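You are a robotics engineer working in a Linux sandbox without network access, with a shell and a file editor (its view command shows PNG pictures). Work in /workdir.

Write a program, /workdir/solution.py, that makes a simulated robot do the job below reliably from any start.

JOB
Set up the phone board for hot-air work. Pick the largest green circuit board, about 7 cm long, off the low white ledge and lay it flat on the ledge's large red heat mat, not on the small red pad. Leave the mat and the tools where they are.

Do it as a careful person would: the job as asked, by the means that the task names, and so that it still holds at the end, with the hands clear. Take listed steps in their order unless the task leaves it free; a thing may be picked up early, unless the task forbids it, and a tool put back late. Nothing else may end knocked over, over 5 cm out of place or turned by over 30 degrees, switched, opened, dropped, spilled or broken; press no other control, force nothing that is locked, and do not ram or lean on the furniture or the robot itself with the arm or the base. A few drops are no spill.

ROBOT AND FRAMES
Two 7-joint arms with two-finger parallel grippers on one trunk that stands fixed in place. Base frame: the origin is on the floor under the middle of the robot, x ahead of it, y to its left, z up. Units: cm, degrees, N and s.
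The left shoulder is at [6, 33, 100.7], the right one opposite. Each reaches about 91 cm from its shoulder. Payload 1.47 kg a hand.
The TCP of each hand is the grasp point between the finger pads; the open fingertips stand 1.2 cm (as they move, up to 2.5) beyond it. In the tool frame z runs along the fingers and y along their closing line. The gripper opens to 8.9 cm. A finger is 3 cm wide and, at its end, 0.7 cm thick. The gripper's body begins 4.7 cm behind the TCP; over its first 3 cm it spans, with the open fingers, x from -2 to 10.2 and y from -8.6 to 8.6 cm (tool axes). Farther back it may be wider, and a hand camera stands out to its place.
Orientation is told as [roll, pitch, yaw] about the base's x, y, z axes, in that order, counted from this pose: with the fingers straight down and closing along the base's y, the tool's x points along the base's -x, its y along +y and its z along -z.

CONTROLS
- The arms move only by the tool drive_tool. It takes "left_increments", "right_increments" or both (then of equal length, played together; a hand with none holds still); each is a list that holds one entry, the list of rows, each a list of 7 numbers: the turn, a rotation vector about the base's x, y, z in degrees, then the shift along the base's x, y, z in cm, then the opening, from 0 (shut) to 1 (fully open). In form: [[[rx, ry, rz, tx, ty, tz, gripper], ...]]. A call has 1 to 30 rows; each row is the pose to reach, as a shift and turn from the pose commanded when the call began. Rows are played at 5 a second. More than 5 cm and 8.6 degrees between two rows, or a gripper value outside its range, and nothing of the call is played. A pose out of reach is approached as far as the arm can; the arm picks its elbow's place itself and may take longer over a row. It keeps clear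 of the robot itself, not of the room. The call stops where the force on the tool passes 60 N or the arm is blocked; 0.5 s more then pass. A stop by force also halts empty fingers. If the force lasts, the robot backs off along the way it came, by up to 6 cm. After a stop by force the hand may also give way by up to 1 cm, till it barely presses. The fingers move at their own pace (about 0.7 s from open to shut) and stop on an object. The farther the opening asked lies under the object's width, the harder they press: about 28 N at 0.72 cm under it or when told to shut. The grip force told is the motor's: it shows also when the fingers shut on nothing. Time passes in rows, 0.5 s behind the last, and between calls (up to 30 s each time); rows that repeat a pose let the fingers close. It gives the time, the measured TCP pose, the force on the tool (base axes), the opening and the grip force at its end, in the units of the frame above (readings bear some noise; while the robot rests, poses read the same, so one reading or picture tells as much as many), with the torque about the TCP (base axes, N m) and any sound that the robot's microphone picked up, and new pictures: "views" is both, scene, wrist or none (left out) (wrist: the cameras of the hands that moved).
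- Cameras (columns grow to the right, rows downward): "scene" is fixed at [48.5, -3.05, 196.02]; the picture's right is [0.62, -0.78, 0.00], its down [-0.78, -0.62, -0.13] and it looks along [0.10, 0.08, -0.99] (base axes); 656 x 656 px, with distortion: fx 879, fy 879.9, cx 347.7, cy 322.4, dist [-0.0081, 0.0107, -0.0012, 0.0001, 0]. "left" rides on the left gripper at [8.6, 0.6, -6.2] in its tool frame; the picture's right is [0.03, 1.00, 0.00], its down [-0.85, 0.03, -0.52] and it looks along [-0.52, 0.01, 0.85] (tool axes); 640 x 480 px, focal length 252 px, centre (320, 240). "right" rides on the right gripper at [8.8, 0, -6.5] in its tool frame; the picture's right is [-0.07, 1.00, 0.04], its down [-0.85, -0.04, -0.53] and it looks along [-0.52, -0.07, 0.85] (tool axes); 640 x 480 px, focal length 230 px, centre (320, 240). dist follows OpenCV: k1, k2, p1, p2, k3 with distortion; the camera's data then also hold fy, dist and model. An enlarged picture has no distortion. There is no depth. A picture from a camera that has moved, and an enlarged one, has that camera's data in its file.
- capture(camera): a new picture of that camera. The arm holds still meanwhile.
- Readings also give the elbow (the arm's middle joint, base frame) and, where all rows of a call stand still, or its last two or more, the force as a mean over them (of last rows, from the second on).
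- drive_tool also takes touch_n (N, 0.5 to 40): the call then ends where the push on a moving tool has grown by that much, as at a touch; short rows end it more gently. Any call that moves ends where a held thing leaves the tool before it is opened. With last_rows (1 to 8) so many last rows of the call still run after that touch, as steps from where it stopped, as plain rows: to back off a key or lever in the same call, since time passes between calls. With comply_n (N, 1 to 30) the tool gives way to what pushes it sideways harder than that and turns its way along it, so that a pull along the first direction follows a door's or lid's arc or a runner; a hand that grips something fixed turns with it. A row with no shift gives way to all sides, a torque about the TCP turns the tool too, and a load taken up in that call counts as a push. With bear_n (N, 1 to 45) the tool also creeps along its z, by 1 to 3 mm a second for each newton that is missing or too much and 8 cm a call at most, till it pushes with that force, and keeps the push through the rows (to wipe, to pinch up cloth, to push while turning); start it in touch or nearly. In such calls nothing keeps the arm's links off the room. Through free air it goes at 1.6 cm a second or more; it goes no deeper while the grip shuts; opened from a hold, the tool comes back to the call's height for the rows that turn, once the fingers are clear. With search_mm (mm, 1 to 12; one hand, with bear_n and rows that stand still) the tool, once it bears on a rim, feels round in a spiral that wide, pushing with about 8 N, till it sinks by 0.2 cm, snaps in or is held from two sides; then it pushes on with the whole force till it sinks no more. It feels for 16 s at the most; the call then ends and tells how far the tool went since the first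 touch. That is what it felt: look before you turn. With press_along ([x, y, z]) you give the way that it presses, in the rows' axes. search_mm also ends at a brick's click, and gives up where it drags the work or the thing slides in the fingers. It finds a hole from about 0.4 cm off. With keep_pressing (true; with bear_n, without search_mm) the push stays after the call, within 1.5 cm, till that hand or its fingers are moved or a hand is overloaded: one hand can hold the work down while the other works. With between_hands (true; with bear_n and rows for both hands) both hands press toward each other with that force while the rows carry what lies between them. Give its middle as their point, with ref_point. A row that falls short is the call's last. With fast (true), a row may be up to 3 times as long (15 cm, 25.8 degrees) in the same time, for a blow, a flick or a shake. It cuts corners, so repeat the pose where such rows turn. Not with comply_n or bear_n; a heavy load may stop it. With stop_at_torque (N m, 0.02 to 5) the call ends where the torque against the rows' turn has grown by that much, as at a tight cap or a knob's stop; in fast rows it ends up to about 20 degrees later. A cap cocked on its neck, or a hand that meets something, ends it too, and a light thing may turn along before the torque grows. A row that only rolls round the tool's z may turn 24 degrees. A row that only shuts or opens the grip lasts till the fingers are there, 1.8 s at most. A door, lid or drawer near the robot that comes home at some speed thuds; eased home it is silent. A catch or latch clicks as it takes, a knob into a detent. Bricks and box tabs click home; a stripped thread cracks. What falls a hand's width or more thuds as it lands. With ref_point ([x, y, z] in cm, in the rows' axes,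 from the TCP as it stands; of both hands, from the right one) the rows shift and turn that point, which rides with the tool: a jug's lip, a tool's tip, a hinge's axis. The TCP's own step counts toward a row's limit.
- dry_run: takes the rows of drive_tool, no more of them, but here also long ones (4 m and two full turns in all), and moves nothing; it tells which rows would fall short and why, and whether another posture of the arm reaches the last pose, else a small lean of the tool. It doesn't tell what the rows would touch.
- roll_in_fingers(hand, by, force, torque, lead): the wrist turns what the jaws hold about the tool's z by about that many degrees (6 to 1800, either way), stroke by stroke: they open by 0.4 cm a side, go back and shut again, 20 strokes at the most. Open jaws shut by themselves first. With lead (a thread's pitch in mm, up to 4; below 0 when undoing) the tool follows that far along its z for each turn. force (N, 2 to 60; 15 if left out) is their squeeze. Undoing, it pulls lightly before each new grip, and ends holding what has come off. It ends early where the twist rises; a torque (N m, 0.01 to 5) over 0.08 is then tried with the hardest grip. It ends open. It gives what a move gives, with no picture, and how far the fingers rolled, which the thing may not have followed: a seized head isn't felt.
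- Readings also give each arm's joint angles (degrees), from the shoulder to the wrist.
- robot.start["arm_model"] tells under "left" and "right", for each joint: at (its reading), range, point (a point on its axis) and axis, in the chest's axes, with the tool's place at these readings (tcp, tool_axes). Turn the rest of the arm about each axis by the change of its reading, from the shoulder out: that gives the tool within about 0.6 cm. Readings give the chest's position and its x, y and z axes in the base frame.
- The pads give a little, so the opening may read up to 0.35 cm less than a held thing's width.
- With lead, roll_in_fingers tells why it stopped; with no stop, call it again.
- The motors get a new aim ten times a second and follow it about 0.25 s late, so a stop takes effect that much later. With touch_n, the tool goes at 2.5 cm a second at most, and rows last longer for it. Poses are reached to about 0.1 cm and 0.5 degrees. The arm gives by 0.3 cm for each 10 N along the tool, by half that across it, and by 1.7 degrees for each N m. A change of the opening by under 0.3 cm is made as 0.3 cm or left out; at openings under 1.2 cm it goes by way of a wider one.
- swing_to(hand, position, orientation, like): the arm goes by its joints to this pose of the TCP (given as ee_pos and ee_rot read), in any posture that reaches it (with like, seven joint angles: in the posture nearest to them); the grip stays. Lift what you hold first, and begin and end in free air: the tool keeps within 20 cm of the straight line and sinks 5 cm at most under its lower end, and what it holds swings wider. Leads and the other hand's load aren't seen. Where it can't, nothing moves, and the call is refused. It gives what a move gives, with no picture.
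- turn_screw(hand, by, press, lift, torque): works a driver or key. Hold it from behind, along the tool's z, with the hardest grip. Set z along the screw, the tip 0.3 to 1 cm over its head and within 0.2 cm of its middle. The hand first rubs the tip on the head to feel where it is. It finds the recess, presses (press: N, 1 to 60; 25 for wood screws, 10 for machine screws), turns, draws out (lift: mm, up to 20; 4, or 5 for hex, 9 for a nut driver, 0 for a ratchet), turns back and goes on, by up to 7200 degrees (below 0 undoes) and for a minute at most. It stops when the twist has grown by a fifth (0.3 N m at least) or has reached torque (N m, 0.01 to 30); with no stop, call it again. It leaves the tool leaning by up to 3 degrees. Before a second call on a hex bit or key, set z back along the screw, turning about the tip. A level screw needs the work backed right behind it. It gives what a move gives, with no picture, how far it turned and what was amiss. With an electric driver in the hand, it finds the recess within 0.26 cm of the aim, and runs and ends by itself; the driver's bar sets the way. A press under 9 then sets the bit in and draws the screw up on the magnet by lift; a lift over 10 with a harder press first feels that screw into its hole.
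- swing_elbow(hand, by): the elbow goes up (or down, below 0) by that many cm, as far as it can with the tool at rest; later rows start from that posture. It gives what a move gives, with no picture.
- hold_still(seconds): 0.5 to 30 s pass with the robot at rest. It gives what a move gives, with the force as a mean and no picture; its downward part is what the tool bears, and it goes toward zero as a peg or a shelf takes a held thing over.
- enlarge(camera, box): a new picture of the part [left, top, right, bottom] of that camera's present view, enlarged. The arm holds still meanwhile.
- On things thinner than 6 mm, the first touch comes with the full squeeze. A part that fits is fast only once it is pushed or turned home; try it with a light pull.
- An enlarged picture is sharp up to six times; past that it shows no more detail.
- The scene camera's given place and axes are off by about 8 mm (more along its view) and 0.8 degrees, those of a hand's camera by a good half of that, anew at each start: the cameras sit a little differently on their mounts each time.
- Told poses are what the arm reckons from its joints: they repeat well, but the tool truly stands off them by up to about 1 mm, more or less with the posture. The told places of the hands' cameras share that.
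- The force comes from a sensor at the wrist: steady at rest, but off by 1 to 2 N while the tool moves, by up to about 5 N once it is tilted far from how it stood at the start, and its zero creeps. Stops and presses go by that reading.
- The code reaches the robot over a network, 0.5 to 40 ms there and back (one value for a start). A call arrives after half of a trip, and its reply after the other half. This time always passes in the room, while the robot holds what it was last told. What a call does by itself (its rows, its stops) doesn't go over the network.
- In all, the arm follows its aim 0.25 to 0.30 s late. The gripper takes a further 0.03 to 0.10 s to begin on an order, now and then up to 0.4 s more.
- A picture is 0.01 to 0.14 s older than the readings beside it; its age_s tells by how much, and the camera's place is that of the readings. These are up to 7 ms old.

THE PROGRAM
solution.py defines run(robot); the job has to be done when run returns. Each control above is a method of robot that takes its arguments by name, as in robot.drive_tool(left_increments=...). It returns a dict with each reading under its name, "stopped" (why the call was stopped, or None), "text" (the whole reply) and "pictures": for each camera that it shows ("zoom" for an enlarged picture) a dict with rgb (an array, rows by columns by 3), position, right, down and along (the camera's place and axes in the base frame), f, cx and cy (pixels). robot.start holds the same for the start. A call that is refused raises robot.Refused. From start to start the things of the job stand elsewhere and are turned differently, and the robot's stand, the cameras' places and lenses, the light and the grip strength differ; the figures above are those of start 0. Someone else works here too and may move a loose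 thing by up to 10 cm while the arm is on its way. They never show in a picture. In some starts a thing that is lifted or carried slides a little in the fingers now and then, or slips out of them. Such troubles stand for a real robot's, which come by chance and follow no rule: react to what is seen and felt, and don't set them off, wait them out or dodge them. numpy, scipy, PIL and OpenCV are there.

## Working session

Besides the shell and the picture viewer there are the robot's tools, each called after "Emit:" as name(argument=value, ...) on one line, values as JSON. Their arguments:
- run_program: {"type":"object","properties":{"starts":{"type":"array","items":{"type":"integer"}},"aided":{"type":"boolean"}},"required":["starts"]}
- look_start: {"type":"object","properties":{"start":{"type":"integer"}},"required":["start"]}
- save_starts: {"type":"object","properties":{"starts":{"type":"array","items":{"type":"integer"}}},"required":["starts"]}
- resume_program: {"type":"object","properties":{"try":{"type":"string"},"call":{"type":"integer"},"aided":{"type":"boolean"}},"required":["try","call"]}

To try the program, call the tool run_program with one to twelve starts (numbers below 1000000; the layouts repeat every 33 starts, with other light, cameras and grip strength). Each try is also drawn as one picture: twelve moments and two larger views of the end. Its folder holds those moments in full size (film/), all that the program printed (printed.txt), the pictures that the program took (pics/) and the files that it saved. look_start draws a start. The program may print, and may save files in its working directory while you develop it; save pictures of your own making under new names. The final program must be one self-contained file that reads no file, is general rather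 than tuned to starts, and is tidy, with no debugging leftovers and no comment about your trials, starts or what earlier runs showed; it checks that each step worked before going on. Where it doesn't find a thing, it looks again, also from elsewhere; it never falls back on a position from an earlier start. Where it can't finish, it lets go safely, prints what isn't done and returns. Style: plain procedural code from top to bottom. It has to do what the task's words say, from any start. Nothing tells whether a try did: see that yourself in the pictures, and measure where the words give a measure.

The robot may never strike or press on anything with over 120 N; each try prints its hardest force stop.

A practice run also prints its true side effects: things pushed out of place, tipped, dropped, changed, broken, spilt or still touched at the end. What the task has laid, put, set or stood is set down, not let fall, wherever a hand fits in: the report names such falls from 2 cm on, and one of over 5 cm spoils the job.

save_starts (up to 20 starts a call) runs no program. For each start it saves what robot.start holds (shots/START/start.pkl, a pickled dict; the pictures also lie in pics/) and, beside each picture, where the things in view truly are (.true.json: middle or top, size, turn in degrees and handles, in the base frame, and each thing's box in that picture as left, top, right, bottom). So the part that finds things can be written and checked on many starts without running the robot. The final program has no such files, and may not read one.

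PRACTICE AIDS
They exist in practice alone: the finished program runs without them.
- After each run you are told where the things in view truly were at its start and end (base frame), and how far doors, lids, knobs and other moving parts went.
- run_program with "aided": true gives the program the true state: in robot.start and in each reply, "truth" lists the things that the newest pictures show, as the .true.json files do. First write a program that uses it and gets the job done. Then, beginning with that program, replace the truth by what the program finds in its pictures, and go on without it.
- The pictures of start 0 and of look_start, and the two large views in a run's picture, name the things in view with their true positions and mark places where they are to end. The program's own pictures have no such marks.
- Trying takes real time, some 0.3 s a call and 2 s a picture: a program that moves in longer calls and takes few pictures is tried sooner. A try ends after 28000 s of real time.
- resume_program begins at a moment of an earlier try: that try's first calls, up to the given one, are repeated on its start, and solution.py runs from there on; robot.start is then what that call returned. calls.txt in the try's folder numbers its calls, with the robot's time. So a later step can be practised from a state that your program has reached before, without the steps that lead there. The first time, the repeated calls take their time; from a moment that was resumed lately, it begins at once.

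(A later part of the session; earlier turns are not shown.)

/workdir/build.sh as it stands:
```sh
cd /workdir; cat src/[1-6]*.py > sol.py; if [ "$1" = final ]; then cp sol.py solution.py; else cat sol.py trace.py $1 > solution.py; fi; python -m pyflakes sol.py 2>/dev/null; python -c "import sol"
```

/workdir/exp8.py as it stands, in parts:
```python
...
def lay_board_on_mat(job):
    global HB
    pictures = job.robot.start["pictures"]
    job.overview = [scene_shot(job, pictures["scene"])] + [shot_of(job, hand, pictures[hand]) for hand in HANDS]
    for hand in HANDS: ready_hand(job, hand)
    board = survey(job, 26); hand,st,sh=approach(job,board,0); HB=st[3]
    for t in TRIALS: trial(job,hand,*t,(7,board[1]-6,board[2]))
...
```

Emit:
run_program(starts=[0,19,9,16], aided=true)

```text
start 0: the program ran to its end; ended at 171 s after 120 calls; force stops 0; side effects: the hand isn't clear of donor board; picture: runs/024_start0/film.png
truly, at the start (base frame, cm): donor board middle [70.2, -11.5, 72.3], turned 21.0 degrees; worn heat mat top [70.2, 24.8, 72.3], turned -84.0 degrees; precision screwdriver middle [70.1, 0.1, 73.0], turned -145.0 degrees; clear wrapper film middle [77.7, -3.7, 72.3], its own corners [[73.7, -1.3, 72.8], [75.8, -7.9, 72.1], [81.7, -6.0, 72.1], [79.6, 0.5, 72.9]], 100% lying open; warmer dial middle [86.7, -8.0, 82.7], turned to 0.0 degrees (shut 0.0, open 270.0); opened phone middle [82.2, -0.3, 78.0], turned -84.0 degrees; warmer power switch middle [86.8, -3.5, 82.8], turned to -0.0 degrees (shut 0.0, open 24.0); red laminating pad middle [77.5, 4.9, 72.4], turned -63.0 degrees; old toothbrush middle [73.5, 17.8, 73.0], turned -121.0 degrees; blue port board middle [82.1, 22.9, 77.9], turned -28.0 degrees; UV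 curing lamp middle [91.8, -30.7, 82.0], turned -84.0 degrees; SIM reader flex cable middle [83.1, 20.0, 78.0], turned 49.0 degrees; charger power switch middle [98.6, -15.9, 79.5], turned to -0.0 degrees (shut 0.0, open 24.0); screen warmer middle [98.0, -1.6, 82.9], turned -84.0 degrees
truly, at the end (base frame, cm): donor board middle [73.5, -12.0, 72.3], turned 28.0 degrees; worn heat mat top [70.2, 24.8, 72.3], turned -84.0 degrees; precision screwdriver middle [70.1, 0.1, 73.0], turned -145.0 degrees; clear wrapper film middle [77.7, -3.7, 72.3], its own corners [[73.7, -1.3, 72.7], [75.8, -7.9, 72.1], [81.7, -6.0, 72.1], [79.6, 0.5, 72.9]], 100% lying open; opened phone middle [82.2, -0.3, 78.0], turned -84.0 degrees; warmer dial middle [86.7, -8.0, 82.7], turned to 0.0 degrees (shut 0.0, open 270.0); red laminating pad middle [77.5, 4.9, 72.4], turned -63.0 degrees; warmer power switch middle [86.8, -3.5, 82.8], turned to -0.0 degrees (shut 0.0, open 24.0); charger power switch middle [98.6, -15.9, 79.5], turned to -0.0 degrees (shut 0.0, open 24.0); UV curing lamp middle [91.8, -30.7, 82.0], turned -84.0 degrees; screen warmer middle [98.0, -1.6, 82.9], turned -84.0 degrees; old toothbrush middle [73.5, 17.8, 73.0], turned -121.0 degrees; cell charger middle [104.4, -16.9, 79.6], turned -84.0 degrees; SIM reader flex cable middle [83.1, 20.0, 78.0], turned 49.0 degrees; display label card middle [89.8, 18.2, 77.9], turned -16.0 degrees; blue port board middle [82.1, 22.9, 77.9], turned -28.0 degrees
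truly, parts that move: warmer dial turns from 0 (shut) to 270 (open) degrees: 0 at the start, 0 to 0 on the way, 0 at the end; warmer power switch turns from 0 (shut) to 24 (open) degrees: -0 at the start, -0 to -0 on the way, -0 at the end; charger power switch turns from 0 (shut) to 24 (open) degrees: -0 at the start, -0 to -0 on the way, -0 at the end
The board lies flat on the large red mat.

start 19: the program ran to its end; ended at 226 s after 140 calls; force stops 2, the hardest at 60 N; side effects: the hand isn't clear of donor board; picture: runs/024_start19/film.png
truly, at the start (base frame, cm): donor board middle [57.5, -27.9, 72.5], turned -172.0 degrees; worn heat mat top [62.9, 21.2, 72.6], turned -154.0 degrees; old toothbrush middle [57.4, 15.7, 73.3], turned 169.0 degrees; blue port board middle [75.3, 12.5, 78.2], turned -38.0 degrees; SIM reader flex cable middle [75.8, 9.4, 78.3], turned 38.0 degrees; precision screwdriver middle [59.5, -7.9, 73.3], turned -155.0 degrees; warmer dial middle [74.4, -18.8, 83.0], turned to 0.0 degrees (shut 0.0, open 270.0); camera bracket middle [83.3, 22.2, 78.4], turned -78.0 degrees; buzzer module middle [81.4, 32.9, 78.4], turned -79.0 degrees; warmer power switch middle [75.3, -14.3, 83.1], turned to -0.0 degrees (shut 0.0, open 24.0); clear wrapper film middle [66.3, -12.9, 72.6], its own corners [[62.7, -9.9, 73.1], [63.7, -16.8, 72.4], [69.8, -15.9, 72.4], [68.9, -9.1, 73.1]], 100% lying open; opened phone middle [71.4, -10.4, 78.3], turned -94.0 degrees; light sensor board middle [85.3, 19.7, 78.2], turned -64.0 degrees; display label card middle [82.1, 6.5, 78.2], turned -26.0 degrees; UV curing lamp middle [75.4, -42.0, 82.3], turned -94.0 degrees; used paper wipe middle [86.4, 25.5, 78.3],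 its own corners [[84.1, 28.4, 78.2], [85.8, 21.8, 78.2], [88.7, 22.5, 78.2], [87.1, 29.2, 78.2]], 100% lying open
truly, at the end (base frame, cm): donor board middle [57.9, -34.0, 72.5], turned -173.0 degrees; worn heat mat top [62.9, 21.2, 72.6], turned -154.0 degrees; old toothbrush middle [57.4, 15.7, 73.3], turned 169.0 degrees; UV curing lamp middle [75.4, -42.0, 82.3], turned -94.0 degrees; clear wrapper film middle [66.3, -12.9, 72.6], its own corners [[62.7, -9.9, 73.1], [63.7, -16.8, 72.4], [69.8, -15.9, 72.4], [68.9, -9.1, 73.1]], 100% lying open; warmer dial middle [74.4, -18.8, 83.0], turned to 0.0 degrees (shut 0.0, open 270.0); blue port board middle [75.3, 12.5, 78.2], turned -38.0 degrees; precision screwdriver middle [59.5, -7.9, 73.3], turned -155.0 degrees; SIM reader flex cable middle [75.8, 9.4, 78.3], turned 38.0 degrees; warmer power switch middle [75.3, -14.3, 83.1], turned to -0.0 degrees (shut 0.0, open 24.0); opened phone middle [71.4, -10.4, 78.3], turned -94.0 degrees; camera bracket middle [83.3, 22.2, 78.4], turned -78.0 degrees; light sensor board middle [85.3, 19.7, 78.2], turned -64.0 degrees; red laminating pad middle [67.6, -4.0, 72.7], turned -73.0 degrees; display label card middle [82.1, 6.5, 78.2], turned -26.0 degrees; black SIM tray middle [85.2, 9.6, 78.2], turned -7.0 degrees
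truly, parts that move: warmer dial turns from 0 (shut) to 270 (open) degrees: 0 at the start, 0 to 0 on the way, 0 at the end; warmer power switch turns from 0 (shut) to 24 (open) degrees: -0 at the start, -0 to -0 on the way, -0 at the end
The board lies flat on the large red mat.

start 9: the program ran to its end; ended at 208 s after 131 calls; force stops 0; side effects: the hand isn't clear of donor board; picture: runs/024_start9/film.png
truly, at the start (base frame, cm): donor board middle [64.8, -5.6, 72.8], turned -5.0 degrees; worn heat mat top [65.8, 28.7, 72.8], turned -99.0 degrees; precision screwdriver middle [65.8, 4.3, 73.6], turned -147.0 degrees; old toothbrush middle [67.2, 21.1, 73.5], turned -137.0 degrees; clear wrapper film middle [73.2, 0.2, 72.9], its own corners [[69.3, 2.7, 73.3], [71.1, -4.0, 72.7], [77.1, -2.3, 72.7], [75.2, 4.3, 73.3]], 100% lying open; warmer dial middle [82.1, -4.5, 83.2], turned to 0.0 degrees (shut 0.0, open 270.0); opened phone middle [77.9, 3.4, 78.6], turned -86.0 degrees; warmer power switch middle [82.4, 0.1, 83.3], turned to -0.0 degrees (shut 0.0, open 24.0); blue port board middle [78.6, 26.6, 78.5], turned -30.0 degrees; red laminating pad middle [73.3, 8.9, 72.9], turned -65.0 degrees; SIM reader flex cable middle [79.3, 23.7, 79.2], turned 45.0 degrees
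truly, at the end (base frame, cm): donor board middle [68.7, -16.7, 72.8], turned -4.0 degrees; worn heat mat top [65.8, 28.7, 72.8], turned -99.0 degrees; clear wrapper film middle [73.2, 0.2, 72.9], its own corners [[69.3, 2.7, 73.3], [71.1, -4.0, 72.7], [77.1, -2.3, 72.7], [75.2, 4.3, 73.3]], 100% lying open; precision screwdriver middle [65.8, 4.3, 73.6], turned -147.0 degrees; warmer dial middle [82.1, -4.5, 83.2], turned to 0.0 degrees (shut 0.0, open 270.0); opened phone middle [77.9, 3.4, 78.6], turned -86.0 degrees; warmer power switch middle [82.4, 0.1, 83.3], turned to -0.0 degrees (shut 0.0, open 24.0); UV curing lamp middle [86.3, -27.3, 82.5], turned -86.0 degrees; red laminating pad middle [73.3, 8.9, 72.9], turned -65.0 degrees; screen warmer middle [93.6, 1.5, 83.4], turned -86.0 degrees; old toothbrush middle [67.2, 21.1, 73.5], turned -137.0 degrees; UV lamp cord middle [104.1, -21.8, 79.3]; SIM reader flex cable middle [79.3, 23.7, 79.2], turned 45.0 degrees; display label card middle [86.2, 21.6, 78.5], turned -18.0 degrees; blue port board middle [78.6, 26.6, 78.5], turned -30.0 degrees
truly, parts that move: warmer dial turns from 0 (shut) to 270 (open) degrees: 0 at the start, 0 to 0 on the way, 0 at the end; warmer power switch turns from 0 (shut) to 24 (open) degrees: -0 at the start, -0 to -0 on the way, -0 at the end
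The board lies flat on the large red mat.

start 16: the program ran to its end; ended at 261 s after 162 calls; force stops 1, the hardest at 60 N; side effects: the hand isn't clear of donor board; picture: runs/024_start16/film.png
truly, at the start (base frame, cm): donor board middle [66.5, -6.6, 72.9], turned 11.0 degrees; worn heat mat top [66.6, 29.0, 73.0], turned -86.0 degrees; precision screwdriver middle [66.5, 3.8, 73.6], turned -145.0 degrees; clear wrapper film middle [74.1, 0.0, 73.0], its own corners [[70.1, 2.3, 73.5], [72.2, -4.3, 72.8], [78.1, -2.3, 72.8], [76.0, 4.2, 73.5]], 100% lying open; opened phone middle [78.6, 3.4, 78.7], turned -84.0 degrees; warmer dial middle [83.2, -4.3, 83.3], turned to 0.0 degrees (shut 0.0, open 270.0); old toothbrush middle [69.7, 21.9, 73.7], turned -123.0 degrees; warmer power switch middle [83.3, 0.2, 83.4], turned to -0.0 degrees (shut 0.0, open 24.0); red laminating pad middle [73.8, 9.2, 73.0], turned -63.0 degrees; blue port board middle [78.4, 26.6, 78.6], turned -28.0 degrees; SIM reader flex cable middle [79.7, 23.6, 78.6], turned 46.0 degrees; camera bracket middle [84.5, 37.6, 78.8], turned -68.0 degrees; buzzer module middle [80.8, 47.8, 78.8], turned -69.0 degrees; UV curing lamp middle [88.3, -27.0, 82.6], turned -84.0 degrees; display label card middle [86.2, 21.9, 78.6], turned -16.0 degrees
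truly, at the end (base frame, cm): donor board middle [69.5, -12.2, 72.9], turned 12.0 degrees; worn heat mat top [66.6, 29.0, 73.0], turned -86.0 degrees; clear wrapper film middle [74.1, 0.0, 73.0], its own corners [[70.1, 2.3, 73.5], [72.2, -4.3, 72.8], [78.1, -2.3, 72.8], [76.0, 4.2, 73.5]], 100% lying open; precision screwdriver middle [66.5, 3.8, 73.6], turned -145.0 degrees; warmer dial middle [83.2, -4.3, 83.3], turned to 0.0 degrees (shut 0.0, open 270.0); opened phone middle [78.6, 3.4, 78.7], turned -84.0 degrees; warmer power switch middle [83.3, 0.2, 83.4], turned to -0.0 degrees (shut 0.0, open 24.0); red laminating pad middle [73.8, 9.2, 73.0], turned -63.0 degrees; charger power switch middle [95.1, -12.1, 80.1], turned to -0.0 degrees (shut 0.0, open 24.0); UV curing lamp middle [88.3, -27.0, 82.6], turned -84.0 degrees; screen warmer middle [94.5, 2.1, 83.5], turned -84.0 degrees; cell charger middle [100.9, -13.1, 80.2], turned -84.0 degrees; old toothbrush middle [69.7, 21.9, 73.7], turned -123.0 degrees; SIM reader flex cable middle [79.7, 23.6, 78.6], turned 46.0 degrees; UV lamp cord middle [105.8, -20.7, 79.4]; display label card middle [86.2, 21.9, 78.6], turned -16.0 degrees
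truly, parts that move: warmer dial turns from 0 (shut) to 270 (open) degrees: 0 at the start, 0 to 0 on the way, 0 at the end; warmer power switch turns from 0 (shut) to 24 (open) degrees: -0 at the start, -0 to -0 on the way, -0 at the end; charger power switch turns from 0 (shut) to 24 (open) degrees: -0 at the start, -0 to -0 on the way, -0 at the end
The board lies flat on the large red mat.
```

```bash
cd /workdir && tail -n 20 runs/024*/exp.txt | sed 's/ x-0.8 y0.0 h0//'
```

```text
==> runs/024_start0/exp.txt <==
l28 b4 c2.7 w4.0 | 3.19:18 lift 3.19:18 3.19:18 OK
l28 b4 c2.9 w4.0 | 3.15:18 lift 3.15:18 3.15:18 OK
l28 b4 c3.0 w4.0 | 3.04:0!held  FAIL
l28 b9 c2.7 w4.0 | 2.74:1 FAIL
l28 b9 c2.9 w4.0 | 2.89:1 FAIL
l28 b9 c3.0 w4.0 | 3.00:2 FAIL
l40 b4 c2.7 w4.0 | 2.70:1 FAIL
l40 b4 c2.9 w4.0 | 2.93:0 FAIL
l40 b4 c3.0 w4.0 | 3.04:0 FAIL
l40 b9 c2.7 w4.0 | 2.74:0 FAIL
l40 b9 c2.9 w4.0 | 2.93:0 FAIL
l40 b9 c3.0 w4.0 | 3.04:1 FAIL
l28 b6 c2.8 w5.4 | 2.85:0 FAIL
l40 b6 c2.8 w5.4 | 3.00:1!held  FAIL
l28 b6 c2.8 w5.4 | 2.85:0 FAIL
l40 b6 c2.8 w5.4 | 2.89:1 FAIL

==> runs/024_start16/exp.txt <==
l28 b4 c2.7 w4.0 | 3.20:17 lift 3.20:17 3.20:17 OK
l28 b4 c2.9 w4.0 | 3.16:16 lift 3.20:16 3.20:16 OK
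l28 b4 c3.0 w4.0 | 3.20:16 lift 3.20:17 3.20:16 OK
l28 b9 c2.7 w4.0 | 3.24:16 lift 3.20:16 3.20:16 OK
l28 b9 c2.9 w4.0 | 3.16:0!force 3.16:17 lift 3.16:16 3.16:16 OK
l28 b9 c3.0 w4.0 | 3.96:0!held  3.20:17 lift 3.20:17 3.20:17 OK
l40 b4 c2.7 w4.0 | 3.20:18 lift 3.20:18 3.20:18 OK
l40 b4 c2.9 w4.0 | 3.24:16 lift 3.24:16 3.24:16 OK
l40 b4 c3.0 w4.0 | 3.24:17 lift 3.24:18 3.24:18 OK
l40 b9 c2.7 w4.0 | 4.00:0!held  2.68:0!held  FAIL
l40 b9 c2.9 w4.0 | 3.24:15 lift 3.24:15 3.24:15 OK
l40 b9 c3.0 w4.0 | 3.24:18 lift 3.24:18 3.24:18 OK
l28 b6 c2.8 w5.4 | 3.24:16 lift 3.20:16 3.20:16 OK
l40 b6 c2.8 w5.4 | 3.24:18 lift 3.24:18 3.24:18 OK
l28 b6 c2.8 w5.4 | 3.20:19 lift 3.20:18 3.20:19 OK
l40 b6 c2.8 w5.4 | 3.24:17 lift 3.24:17 3.24:18 OK

==> runs/024_start19/exp.txt <==
l28 b4 c2.7 w4.0 | 2.67:0!held  FAIL
l28 b4 c2.9 w4.0 | 2.87:0!held  FAIL
l28 b4 c3.0 w4.0 | 3.19:17 lift 3.19:16 3.19:16 OK
l28 b9 c2.7 w4.0 | 3.19:18 lift 3.19:17 3.19:18 OK
l28 b9 c2.9 w4.0 | 3.65:18 lift 3.65:18 3.60:18 OK
l28 b9 c3.0 w4.0 | 3.19:16 lift 3.19:16 2.99:0 FAIL
l40 b4 c2.7 w4.0 | 2.73:0!held  FAIL
l40 b4 c2.9 w4.0 | 3.25:18 lift 3.25:18 3.25:18 OK
l40 b4 c3.0 w4.0 | 2.96:0!held  FAIL
l40 b9 c2.7 w4.0 | 3.25:17 lift 3.25:17 3.25:17 OK
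l40 b9 c2.9 w4.0 | 3.25:17 lift 3.25:17 3.25:17 OK
l40 b9 c3.0 w4.0 | 3.25:18 lift 3.25:18 3.25:18 OK
l28 b6 c2.8 w5.4 | 3.16:18 lift 3.16:15 2.84:0 FAIL
l40 b6 c2.8 w5.4 | 3.25:17 lift 3.25:18 3.25:17 OK
l28 b6 c2.8 w5.4 | 2.15:1!force FAIL
l40 b6 c2.8 w5.4 | 2.84:0!force FAIL

==> runs/024_start9/exp.txt <==
l28 b4 c2.7 w4.0 | 2.71:0!held  FAIL
l28 b4 c2.9 w4.0 | 3.15:17 lift 3.15:17 2.83:0 FAIL
l28 b4 c3.0 w4.0 | 3.04:0!held  FAIL
l28 b9 c2.7 w4.0 | 3.20:18 lift 3.20:18 3.20:16 OK
l28 b9 c2.9 w4.0 | 3.20:18 lift 3.20:18 3.20:18 OK
l28 b9 c3.0 w4.0 | 3.20:18 lift 3.20:18 3.20:18 OK
l40 b4 c2.7 w4.0 | 2.71:0!held  FAIL
l40 b4 c2.9 w4.0 | 2.83:0!held  FAIL
l40 b4 c3.0 w4.0 | 3.04:0!held  FAIL
l40 b9 c2.7 w4.0 | 3.20:18 lift 3.20:18 3.20:18 OK
l40 b9 c2.9 w4.0 | 3.20:19 lift 3.20:19 3.20:19 OK
l40 b9 c3.0 w4.0 | 2.99:0!held  FAIL
l28 b6 c2.8 w5.4 | 2.76:0!held  FAIL
l40 b6 c2.8 w5.4 | 2.83:0!held  FAIL
l28 b6 c2.8 w5.4 | 2.81:0!held  FAIL
l40 b6 c2.8 w5.4 | 2.81:0!held  FAIL
```

```bash
cd /workdir && sed -n '1,22p' runs/024_start0/log.txt | cut -c1-140; grep -n -i 'passed\|pas ' runs/024_start{19,16}/log.txt | cut -c1-160; sed -i 's/^TRIALS=.*/TRIALS=[(l,b,2.8,-.8,0,0,4.0) for k in range(2) for l in (28,40) for b in (9,12,16,20)]+[(l,b,2.8,-.8,0,0,5.4) for l in (28,40) for b in (10,16)]/; s/hand,st,sh=approach(job,board,0)/job.near_hand="right"; hand=job.near_hand; st=hover_at(job,hand,pinch_stances(job,hand,board,28),4,[])/' exp8.py; sh build.sh exp8.py
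```

```text
 18.8 survey 26 -> [5.2, -17.4, 15.0] z 72.20 turn 5.2 ends [-43.   38.5] bench 16.4
 31.9 approach [5.2, -17.4, 15.0] 0 -> (left [5.2, -17.4, 0.0, 15.0, 36.0, 0.0] None) 
 35.9 drive left -> : the force on the tool chan w 4.00/3.99 f 0.2 at [4.57, -18.08, -0.01] F [0. 0. 1.]
 38.8 drive left -> None w 2.70/3.19 f 18.5 at [4.51, -18.07, 0.04] F [-0. -0.  4.]
 42.8 drive left -> : the force on the tool chan w 2.70/3.19 f 17.9 at [4.65, -18.22, 0.07] F [-0. -0.  0.]
 48.7 drive left -> : the force on the tool chan w 4.00/3.99 f 0.5 at [4.77, -18.27, -0.02] F [0. 0. 1.]
 51.6 drive left -> None w 2.85/3.15 f 18.5 at [4.78, -18.28, 0.08] F [ 0. -0.  4.]
 55.7 drive left -> : the force on the tool chan w 2.85/3.15 f 18.1 at [4.81, -18.25, 0.08] F [ 0. -0.  1.]
 61.4 drive left -> : the force on the tool chan w 4.00/4.03 f 0.8 at [4.93, -18.21, -0.02] F [ 0. -0.  1.]
 64.2 drive left -> : the held thing left the to w 3.00/3.04 f 0.3 at [4.97, -18.32, 0.18] F [ 0. -0.  2.]
 69.4 drive left -> : the force on the tool chan w 4.00/4.03 f 0.3 at [4.99, -18.44, 0.11] F [0. 0. 1.]
 72.3 drive left -> None w 2.70/2.74 f 0.8 at [4.98, -18.7, 0.07] F [ 0. -1.  9.]
 77.3 drive left -> : the force on the tool chan w 4.00/3.95 f 0.1 at [4.94, -18.47, 0.12] F [-0.  0.  1.]
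 80.3 drive left -> None w 2.85/2.89 f 1.3 at [5.05, -18.74, 0.05] F [ 0. -1.  9.]
 85.0 drive left -> : the force on the tool chan w 4.00/4.03 f 0.8 at [4.91, -18.47, 0.1] F [-0. -0.  0.]
 87.9 drive left -> None w 3.00/3.00 f 1.5 at [5.1, -18.76, 0.03] F [ 0. -1.  9.]
 93.0 drive left -> : the force on the tool chan w 4.00/3.95 f 0.0 at [5.59, -19.27, 0.1] F [ 0. -0.  1.]
 96.5 drive left -> None w 2.70/2.70 f 1.0 at [5.6, -19.33, 0.16] F [0. 0. 4.]
101.8 drive left -> : the force on the tool chan w 4.00/3.99 f 0.1 at [5.49, -19.32, 0.11] F [-0.  0.  0.]
104.8 drive left -> None w 2.85/2.93 f 0.4 at [5.55, -19.39, 0.12] F [-0. -0.  4.]
109.5 drive left -> : the force on the tool chan w 4.00/3.99 f 0.5 at [5.51, -19.29, 0.1] F [0. 0. 1.]
112.4 drive left -> None w 3.00/3.04 f 0.3 at [5.51, -19.44, 0.15] F [ 0. -0.  4.]
runs/024_start19/log.txt:42:213.9 drive right -> ): the force on the tool pas w 2.80/2.15 f 0.9 at [7.15, -28.74, 0.29] F [ 1. -1.  5.]
runs/024_start19/log.txt:44:223.8 drive right -> ): the force on the tool pas w 2.80/2.84 f 0.1 at [7.58, -28.74, 0.3] F [ 2. -2. -0.]
```

Emit:
run_program(starts=[0,19,9], aided=true)

```text
start 0: the program ran to its end; ended at 294 s after 190 calls; force stops 0; side effects: the hand isn't clear of donor board; picture: runs/025_start0/film.png
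truly, at the start (base frame, cm): donor board middle [70.2, -11.5, 72.3], turned 21.0 degrees; worn heat mat top [70.2, 24.8, 72.3], turned -84.0 degrees; precision screwdriver middle [70.1, 0.1, 73.0], turned -145.0 degrees; clear wrapper film middle [77.7, -3.7, 72.3], its own corners [[73.7, -1.3, 72.8], [75.8, -7.9, 72.1], [81.7, -6.0, 72.1], [79.6, 0.5, 72.9]], 100% lying open; warmer dial middle [86.7, -8.0, 82.7], turned to 0.0 degrees (shut 0.0, open 270.0); opened phone middle [82.2, -0.3, 78.0], turned -84.0 degrees; warmer power switch middle [86.8, -3.5, 82.8], turned to -0.0 degrees (shut 0.0, open 24.0); red laminating pad middle [77.5, 4.9, 72.4], turned -63.0 degrees; old toothbrush middle [73.5, 17.8, 73.0], turned -121.0 degrees; blue port board middle [82.1, 22.9, 77.9], turned -28.0 degrees; UV curing lamp middle [91.8, -30.7, 82.0], turned -84.0 degrees; SIM reader flex cable middle [83.1, 20.0, 78.0], turned 49.0 degrees; charger power switch middle [98.6, -15.9, 79.5], turned to -0.0 degrees (shut 0.0, open 24.0); screen warmer middle [98.0, -1.6, 82.9], turned -84.0 degrees
truly, at the end (base frame, cm): donor board middle [73.1, -19.5, 72.3], turned 19.0 degrees; worn heat mat top [70.2, 24.8, 72.3], turned -84.0 degrees; clear wrapper film middle [77.7, -3.7, 72.3], its own corners [[73.7, -1.3, 72.8], [75.8, -7.9, 72.1], [81.7, -6.0, 72.1], [79.6, 0.5, 72.9]], 100% lying open; precision screwdriver middle [70.1, 0.1, 73.0], turned -145.0 degrees; warmer dial middle [86.7, -8.0, 82.7], turned to 0.0 degrees (shut 0.0, open 270.0); opened phone middle [82.2, -0.3, 78.0], turned -84.0 degrees; warmer power switch middle [86.8, -3.5, 82.8], turned to -0.0 degrees (shut 0.0, open 24.0); red laminating pad middle [77.5, 4.9, 72.4], turned -63.0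 degrees; UV curing lamp middle [91.8, -30.7, 82.0], turned -84.0 degrees; blue port board middle [82.1, 22.9, 77.9], turned -28.0 degrees; buzzer module middle [84.5, 44.1, 78.2], turned -69.0 degrees; old toothbrush middle [73.5, 17.8, 73.0], turned -121.0 degrees; charger power switch middle [98.6, -15.9, 79.5], turned to -0.0 degrees (shut 0.0, open 24.0); headphone jack board middle [84.7, 47.4, 77.9], turned -33.0 degrees; camera bracket middle [88.2, 33.9, 78.1], turned -68.0 degrees; SIM reader flex cable middle [83.1, 20.0, 78.0], turned 49.0 degrees
truly, parts that move: warmer dial turns from 0 (shut) to 270 (open) degrees: 0 at the start, 0 to 0 on the way, 0 at the end; warmer power switch turns from 0 (shut) to 24 (open) degrees: -0 at the start, -0 to -0 on the way, -0 at the end; charger power switch turns from 0 (shut) to 24 (open) degrees: -0 at the start, -0 to -0 on the way, -0 at the end
The board lies flat on the large red mat.

start 19: the program ran to its end; ended at 314 s after 192 calls; force stops 0; side effects: the hand isn't clear of donor board; picture: runs/025_start19/film.png
truly, at the start (base frame, cm): donor board middle [57.5, -27.9, 72.5], turned -172.0 degrees; worn heat mat top [62.9, 21.2, 72.6], turned -154.0 degrees; old toothbrush middle [57.4, 15.7, 73.3], turned 169.0 degrees; blue port board middle [75.3, 12.5, 78.2], turned -38.0 degrees; SIM reader flex cable middle [75.8, 9.4, 78.3], turned 38.0 degrees; precision screwdriver middle [59.5, -7.9, 73.3], turned -155.0 degrees; warmer dial middle [74.4, -18.8, 83.0], turned to 0.0 degrees (shut 0.0, open 270.0); camera bracket middle [83.3, 22.2, 78.4], turned -78.0 degrees; buzzer module middle [81.4, 32.9, 78.4], turned -79.0 degrees; warmer power switch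 middle [75.3, -14.3, 83.1], turned to -0.0 degrees (shut 0.0, open 24.0); clear wrapper film middle [66.3, -12.9, 72.6], its own corners [[62.7, -9.9, 73.1], [63.7, -16.8, 72.4], [69.8, -15.9, 72.4], [68.9, -9.1, 73.1]], 100% lying open; opened phone middle [71.4, -10.4, 78.3], turned -94.0 degrees; light sensor board middle [85.3, 19.7, 78.2], turned -64.0 degrees; display label card middle [82.1, 6.5, 78.2], turned -26.0 degrees; UV curing lamp middle [75.4, -42.0, 82.3], turned -94.0 degrees; used paper wipe middle [86.4, 25.5, 78.3], its own corners [[84.1, 28.4, 78.2], [85.8, 21.8, 78.2], [88.7, 22.5, 78.2], [87.1, 29.2, 78.2]], 100% lying open
truly, at the end (base frame, cm): donor board middle [57.0, -33.7, 72.5], turned -174.0 degrees; worn heat mat top [62.9, 21.2, 72.6], turned -154.0 degrees; old toothbrush middle [57.4, 15.7, 73.3], turned 169.0 degrees; UV curing lamp middle [75.4, -42.0, 82.3], turned -94.0 degrees; clear wrapper film middle [66.3, -12.9, 72.6], its own corners [[62.7, -9.9, 73.1], [63.7, -16.8, 72.4], [69.8, -15.9, 72.4], [68.9, -9.1, 73.1]], 100% lying open; warmer dial middle [74.4, -18.8, 83.0], turned to 0.0 degrees (shut 0.0, open 270.0); blue port board middle [75.3, 12.5, 78.2], turned -38.0 degrees; precision screwdriver middle [59.5, -7.9, 73.3], turned -155.0 degrees; SIM reader flex cable middle [75.8, 9.4, 78.3], turned 38.0 degrees; warmer power switch middle [75.3, -14.3, 83.1], turned to -0.0 degrees (shut 0.0, open 24.0); opened phone middle [71.4, -10.4, 78.3], turned -94.0 degrees; camera bracket middle [83.3, 22.2, 78.4], turned -78.0 degrees; light sensor board middle [85.3, 19.7, 78.2], turned -64.0 degrees; red laminating pad middle [67.6, -4.0, 72.7], turned -73.0 degrees; display label card middle [82.1, 6.5, 78.2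], turned -26.0 degrees; black SIM tray middle [85.2, 9.6, 78.2], turned -7.0 degrees
truly, parts that move: warmer dial turns from 0 (shut) to 270 (open) degrees: 0 at the start, 0 to 0 on the way, 0 at the end; warmer power switch turns from 0 (shut) to 24 (open) degrees: -0 at the start, -0 to -0 on the way, -0 at the end
The board lies flat on the large red mat.

start 9: the program ran to its end; ended at 321 s after 191 calls; force stops 0; side effects: the hand isn't clear of donor board; picture: runs/025_start9/film.png
truly, at the start (base frame, cm): donor board middle [64.8, -5.6, 72.8], turned -5.0 degrees; worn heat mat top [65.8, 28.7, 72.8], turned -99.0 degrees; precision screwdriver middle [65.8, 4.3, 73.6], turned -147.0 degrees; old toothbrush middle [67.2, 21.1, 73.5], turned -137.0 degrees; clear wrapper film middle [73.2, 0.2, 72.9], its own corners [[69.3, 2.7, 73.3], [71.1, -4.0, 72.7], [77.1, -2.3, 72.7], [75.2, 4.3, 73.3]], 100% lying open; warmer dial middle [82.1, -4.5, 83.2], turned to 0.0 degrees (shut 0.0, open 270.0); opened phone middle [77.9, 3.4, 78.6], turned -86.0 degrees; warmer power switch middle [82.4, 0.1, 83.3], turned to -0.0 degrees (shut 0.0, open 24.0); blue port board middle [78.6, 26.6, 78.5], turned -30.0 degrees; red laminating pad middle [73.3, 8.9, 72.9], turned -65.0 degrees; SIM reader flex cable middle [79.3, 23.7, 79.2], turned 45.0 degrees
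truly, at the end (base frame, cm): donor board middle [67.8, -11.8, 72.8], turned -5.0 degrees; worn heat mat top [65.8, 28.7, 72.8], turned -99.0 degrees; clear wrapper film middle [73.2, 0.2, 72.9], its own corners [[69.3, 2.7, 73.3], [71.1, -4.0, 72.7], [77.1, -2.3, 72.7], [75.2, 4.3, 73.3]], 100% lying open; precision screwdriver middle [65.8, 4.3, 73.6], turned -147.0 degrees; warmer dial middle [82.1, -4.5, 83.2], turned to 0.0 degrees (shut 0.0, open 270.0); opened phone middle [77.9, 3.4, 78.6], turned -86.0 degrees; warmer power switch middle [82.4, 0.1, 83.3], turned to -0.0 degrees (shut 0.0, open 24.0); old toothbrush middle [67.2, 21.1, 73.5], turned -137.0 degrees; red laminating pad middle [73.3, 8.9, 72.9], turned -65.0 degrees; blue port board middle [78.6, 26.6, 78.5], turned -30.0 degrees; SIM reader flex cable middle [79.3, 23.7, 79.2], turned 45.0 degrees; UV curing lamp middle [86.3, -27.3, 82.5], turned -86.0 degrees; camera bracket middle [85.1, 37.3, 78.7], turned -70.0 degrees; buzzer module middle [81.8, 47.7, 78.7], turned -71.0 degrees; screen warmer middle [93.6, 1.5, 83.4], turned -86.0 degrees; display label card middle [86.2, 21.6, 78.5], turned -18.0 degrees
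truly, parts that move: warmer dial turns from 0 (shut) to 270 (open) degrees: 0 at the start, 0 to 0 on the way, 0 at the end; warmer power switch turns from 0 (shut) to 24 (open) degrees: -0 at the start, -0 to -0 on the way, -0 at the end
The board lies flat on the large red mat.
```

```bash
cd /workdir && tail -n 20 runs/025*/exp.txt | sed 's/ c2.8 x-0.8 y0.0 h0//'
```

```text
==> runs/025_start0/exp.txt <==
l28 b9 w4.0 | 3.23:19 lift 3.23:18 2.77:0 FAIL
l28 b12 w4.0 | 3.23:17 lift 3.23:17 3.23:17 OK
l28 b16 w4.0 | 3.23:16 lift 3.23:17 3.23:17 OK
l28 b20 w4.0 | 3.27:16 lift 3.27:16 3.23:15 OK
l40 b9 w4.0 | 3.23:18 lift 3.23:18 2.81:0 FAIL
l40 b12 w4.0 | 3.23:17 lift 3.23:17 2.81:0 FAIL
l40 b16 w4.0 | 3.27:18 lift 3.27:18 3.23:18 OK
l40 b20 w4.0 | 3.27:18 lift 3.27:18 3.23:17 OK
l28 b9 w4.0 | 3.19:17 lift 3.19:17 3.19:18 OK
l28 b12 w4.0 | 3.23:18 lift 3.23:18 3.23:18 OK
l28 b16 w4.0 | 3.23:18 lift 3.23:18 3.23:18 OK
l28 b20 w4.0 | 3.23:17 lift 3.23:16 3.23:16 OK
l40 b9 w4.0 | 3.23:19 lift 3.23:18 2.85:0 FAIL
l40 b12 w4.0 | 3.23:17 lift 3.23:17 2.77:0 FAIL
l40 b16 w4.0 | 3.27:17 lift 3.27:16 3.27:16 OK
l40 b20 w4.0 | 3.27:16 lift 3.27:15 3.23:15 OK
l28 b10 w5.4 | 3.19:19 lift 3.23:17 3.23:17 OK
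l28 b16 w5.4 | 3.23:17 lift 3.23:17 3.23:17 OK
l40 b10 w5.4 | 3.23:18 lift 3.23:19 3.23:18 OK
l40 b16 w5.4 | 3.23:17 lift 3.23:17 2.85:0 FAIL

==> runs/025_start19/exp.txt <==
l28 b9 w4.0 | 3.60:18 lift 3.65:18 3.65:18 OK
l28 b12 w4.0 | 3.19:18 lift 3.19:17 2.81:0 FAIL
l28 b16 w4.0 | 3.77:18 lift 3.19:18 3.19:17 OK
l28 b20 w4.0 | 3.25:15 lift 3.25:16 3.25:16 OK
l40 b9 w4.0 | 3.19:18 lift 3.19:18 3.19:17 OK
l40 b12 w4.0 | 3.19:17 lift 3.19:18 3.19:18 OK
l40 b16 w4.0 | 3.25:16 lift 3.25:16 3.25:17 OK
l40 b20 w4.0 | 3.25:17 lift 3.25:16 3.25:18 OK
l28 b9 w4.0 | 3.60:18 lift 3.65:17 3.60:18 OK
l28 b12 w4.0 | 3.25:18 lift 3.25:17 3.25:18 OK
l28 b16 w4.0 | 3.65:18 lift 3.68:17 3.68:17 OK
l28 b20 w4.0 | 3.39:15 lift 3.25:16 2.81:0 FAIL
l40 b9 w4.0 | 3.25:17 lift 3.25:17 3.25:17 OK
l40 b12 w4.0 | 3.25:18 lift 3.25:17 3.25:16 OK
l40 b16 w4.0 | 3.28:16 lift 3.25:17 2.75:0 FAIL
l40 b20 w4.0 | 3.25:16 lift 3.25:16 2.81:0 FAIL
l28 b10 w5.4 | 3.19:17 lift 3.19:18 3.19:18 OK
l28 b16 w5.4 | 3.25:17 lift 3.25:17 3.25:17 OK
l40 b10 w5.4 | 3.25:17 lift 3.25:17 3.25:17 OK
l40 b16 w5.4 | 3.25:17 lift 3.25:17 3.25:17 OK

==> runs/025_start9/exp.txt <==
l28 b9 w4.0 | 3.20:18 lift 3.20:18 3.20:18 OK
l28 b12 w4.0 | 3.20:18 lift 3.20:18 3.20:18 OK
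l28 b16 w4.0 | 3.24:18 lift 3.24:18 3.24:19 OK
l28 b20 w4.0 | 3.24:16 lift 3.24:19 3.24:19 OK
l40 b9 w4.0 | 3.24:18 lift 3.24:18 3.24:18 OK
l40 b12 w4.0 | 3.24:19 lift 3.24:19 3.24:19 OK
l40 b16 w4.0 | 3.24:19 lift 3.24:19 3.24:19 OK
l40 b20 w4.0 | 3.24:17 lift 3.24:18 3.24:17 OK
l28 b9 w4.0 | 3.13:18 lift 2.81:0 FAIL
l28 b12 w4.0 | 3.24:18 lift 3.24:19 3.24:19 OK
l28 b16 w4.0 | 3.20:19 lift 3.20:18 3.20:18 OK
l28 b20 w4.0 | 3.24:20 lift 3.24:19 3.20:19 OK
l40 b9 w4.0 | 2.76:0!held  FAIL
l40 b12 w4.0 | 3.24:18 lift 3.24:18 3.24:18 OK
l40 b16 w4.0 | 3.24:17 lift 3.24:17 3.24:18 OK
l40 b20 w4.0 | 3.24:15 lift 3.24:15 3.24:14 OK
l28 b10 w5.4 | 3.20:17 lift 3.20:17 3.20:17 OK
l28 b16 w5.4 | 3.24:17 lift 3.24:16 3.24:17 OK
l40 b10 w5.4 | 3.24:18 lift 3.24:18 3.24:18 OK
l40 b16 w5.4 | 3.24:19 lift 3.24:19 3.24:18 OK
```

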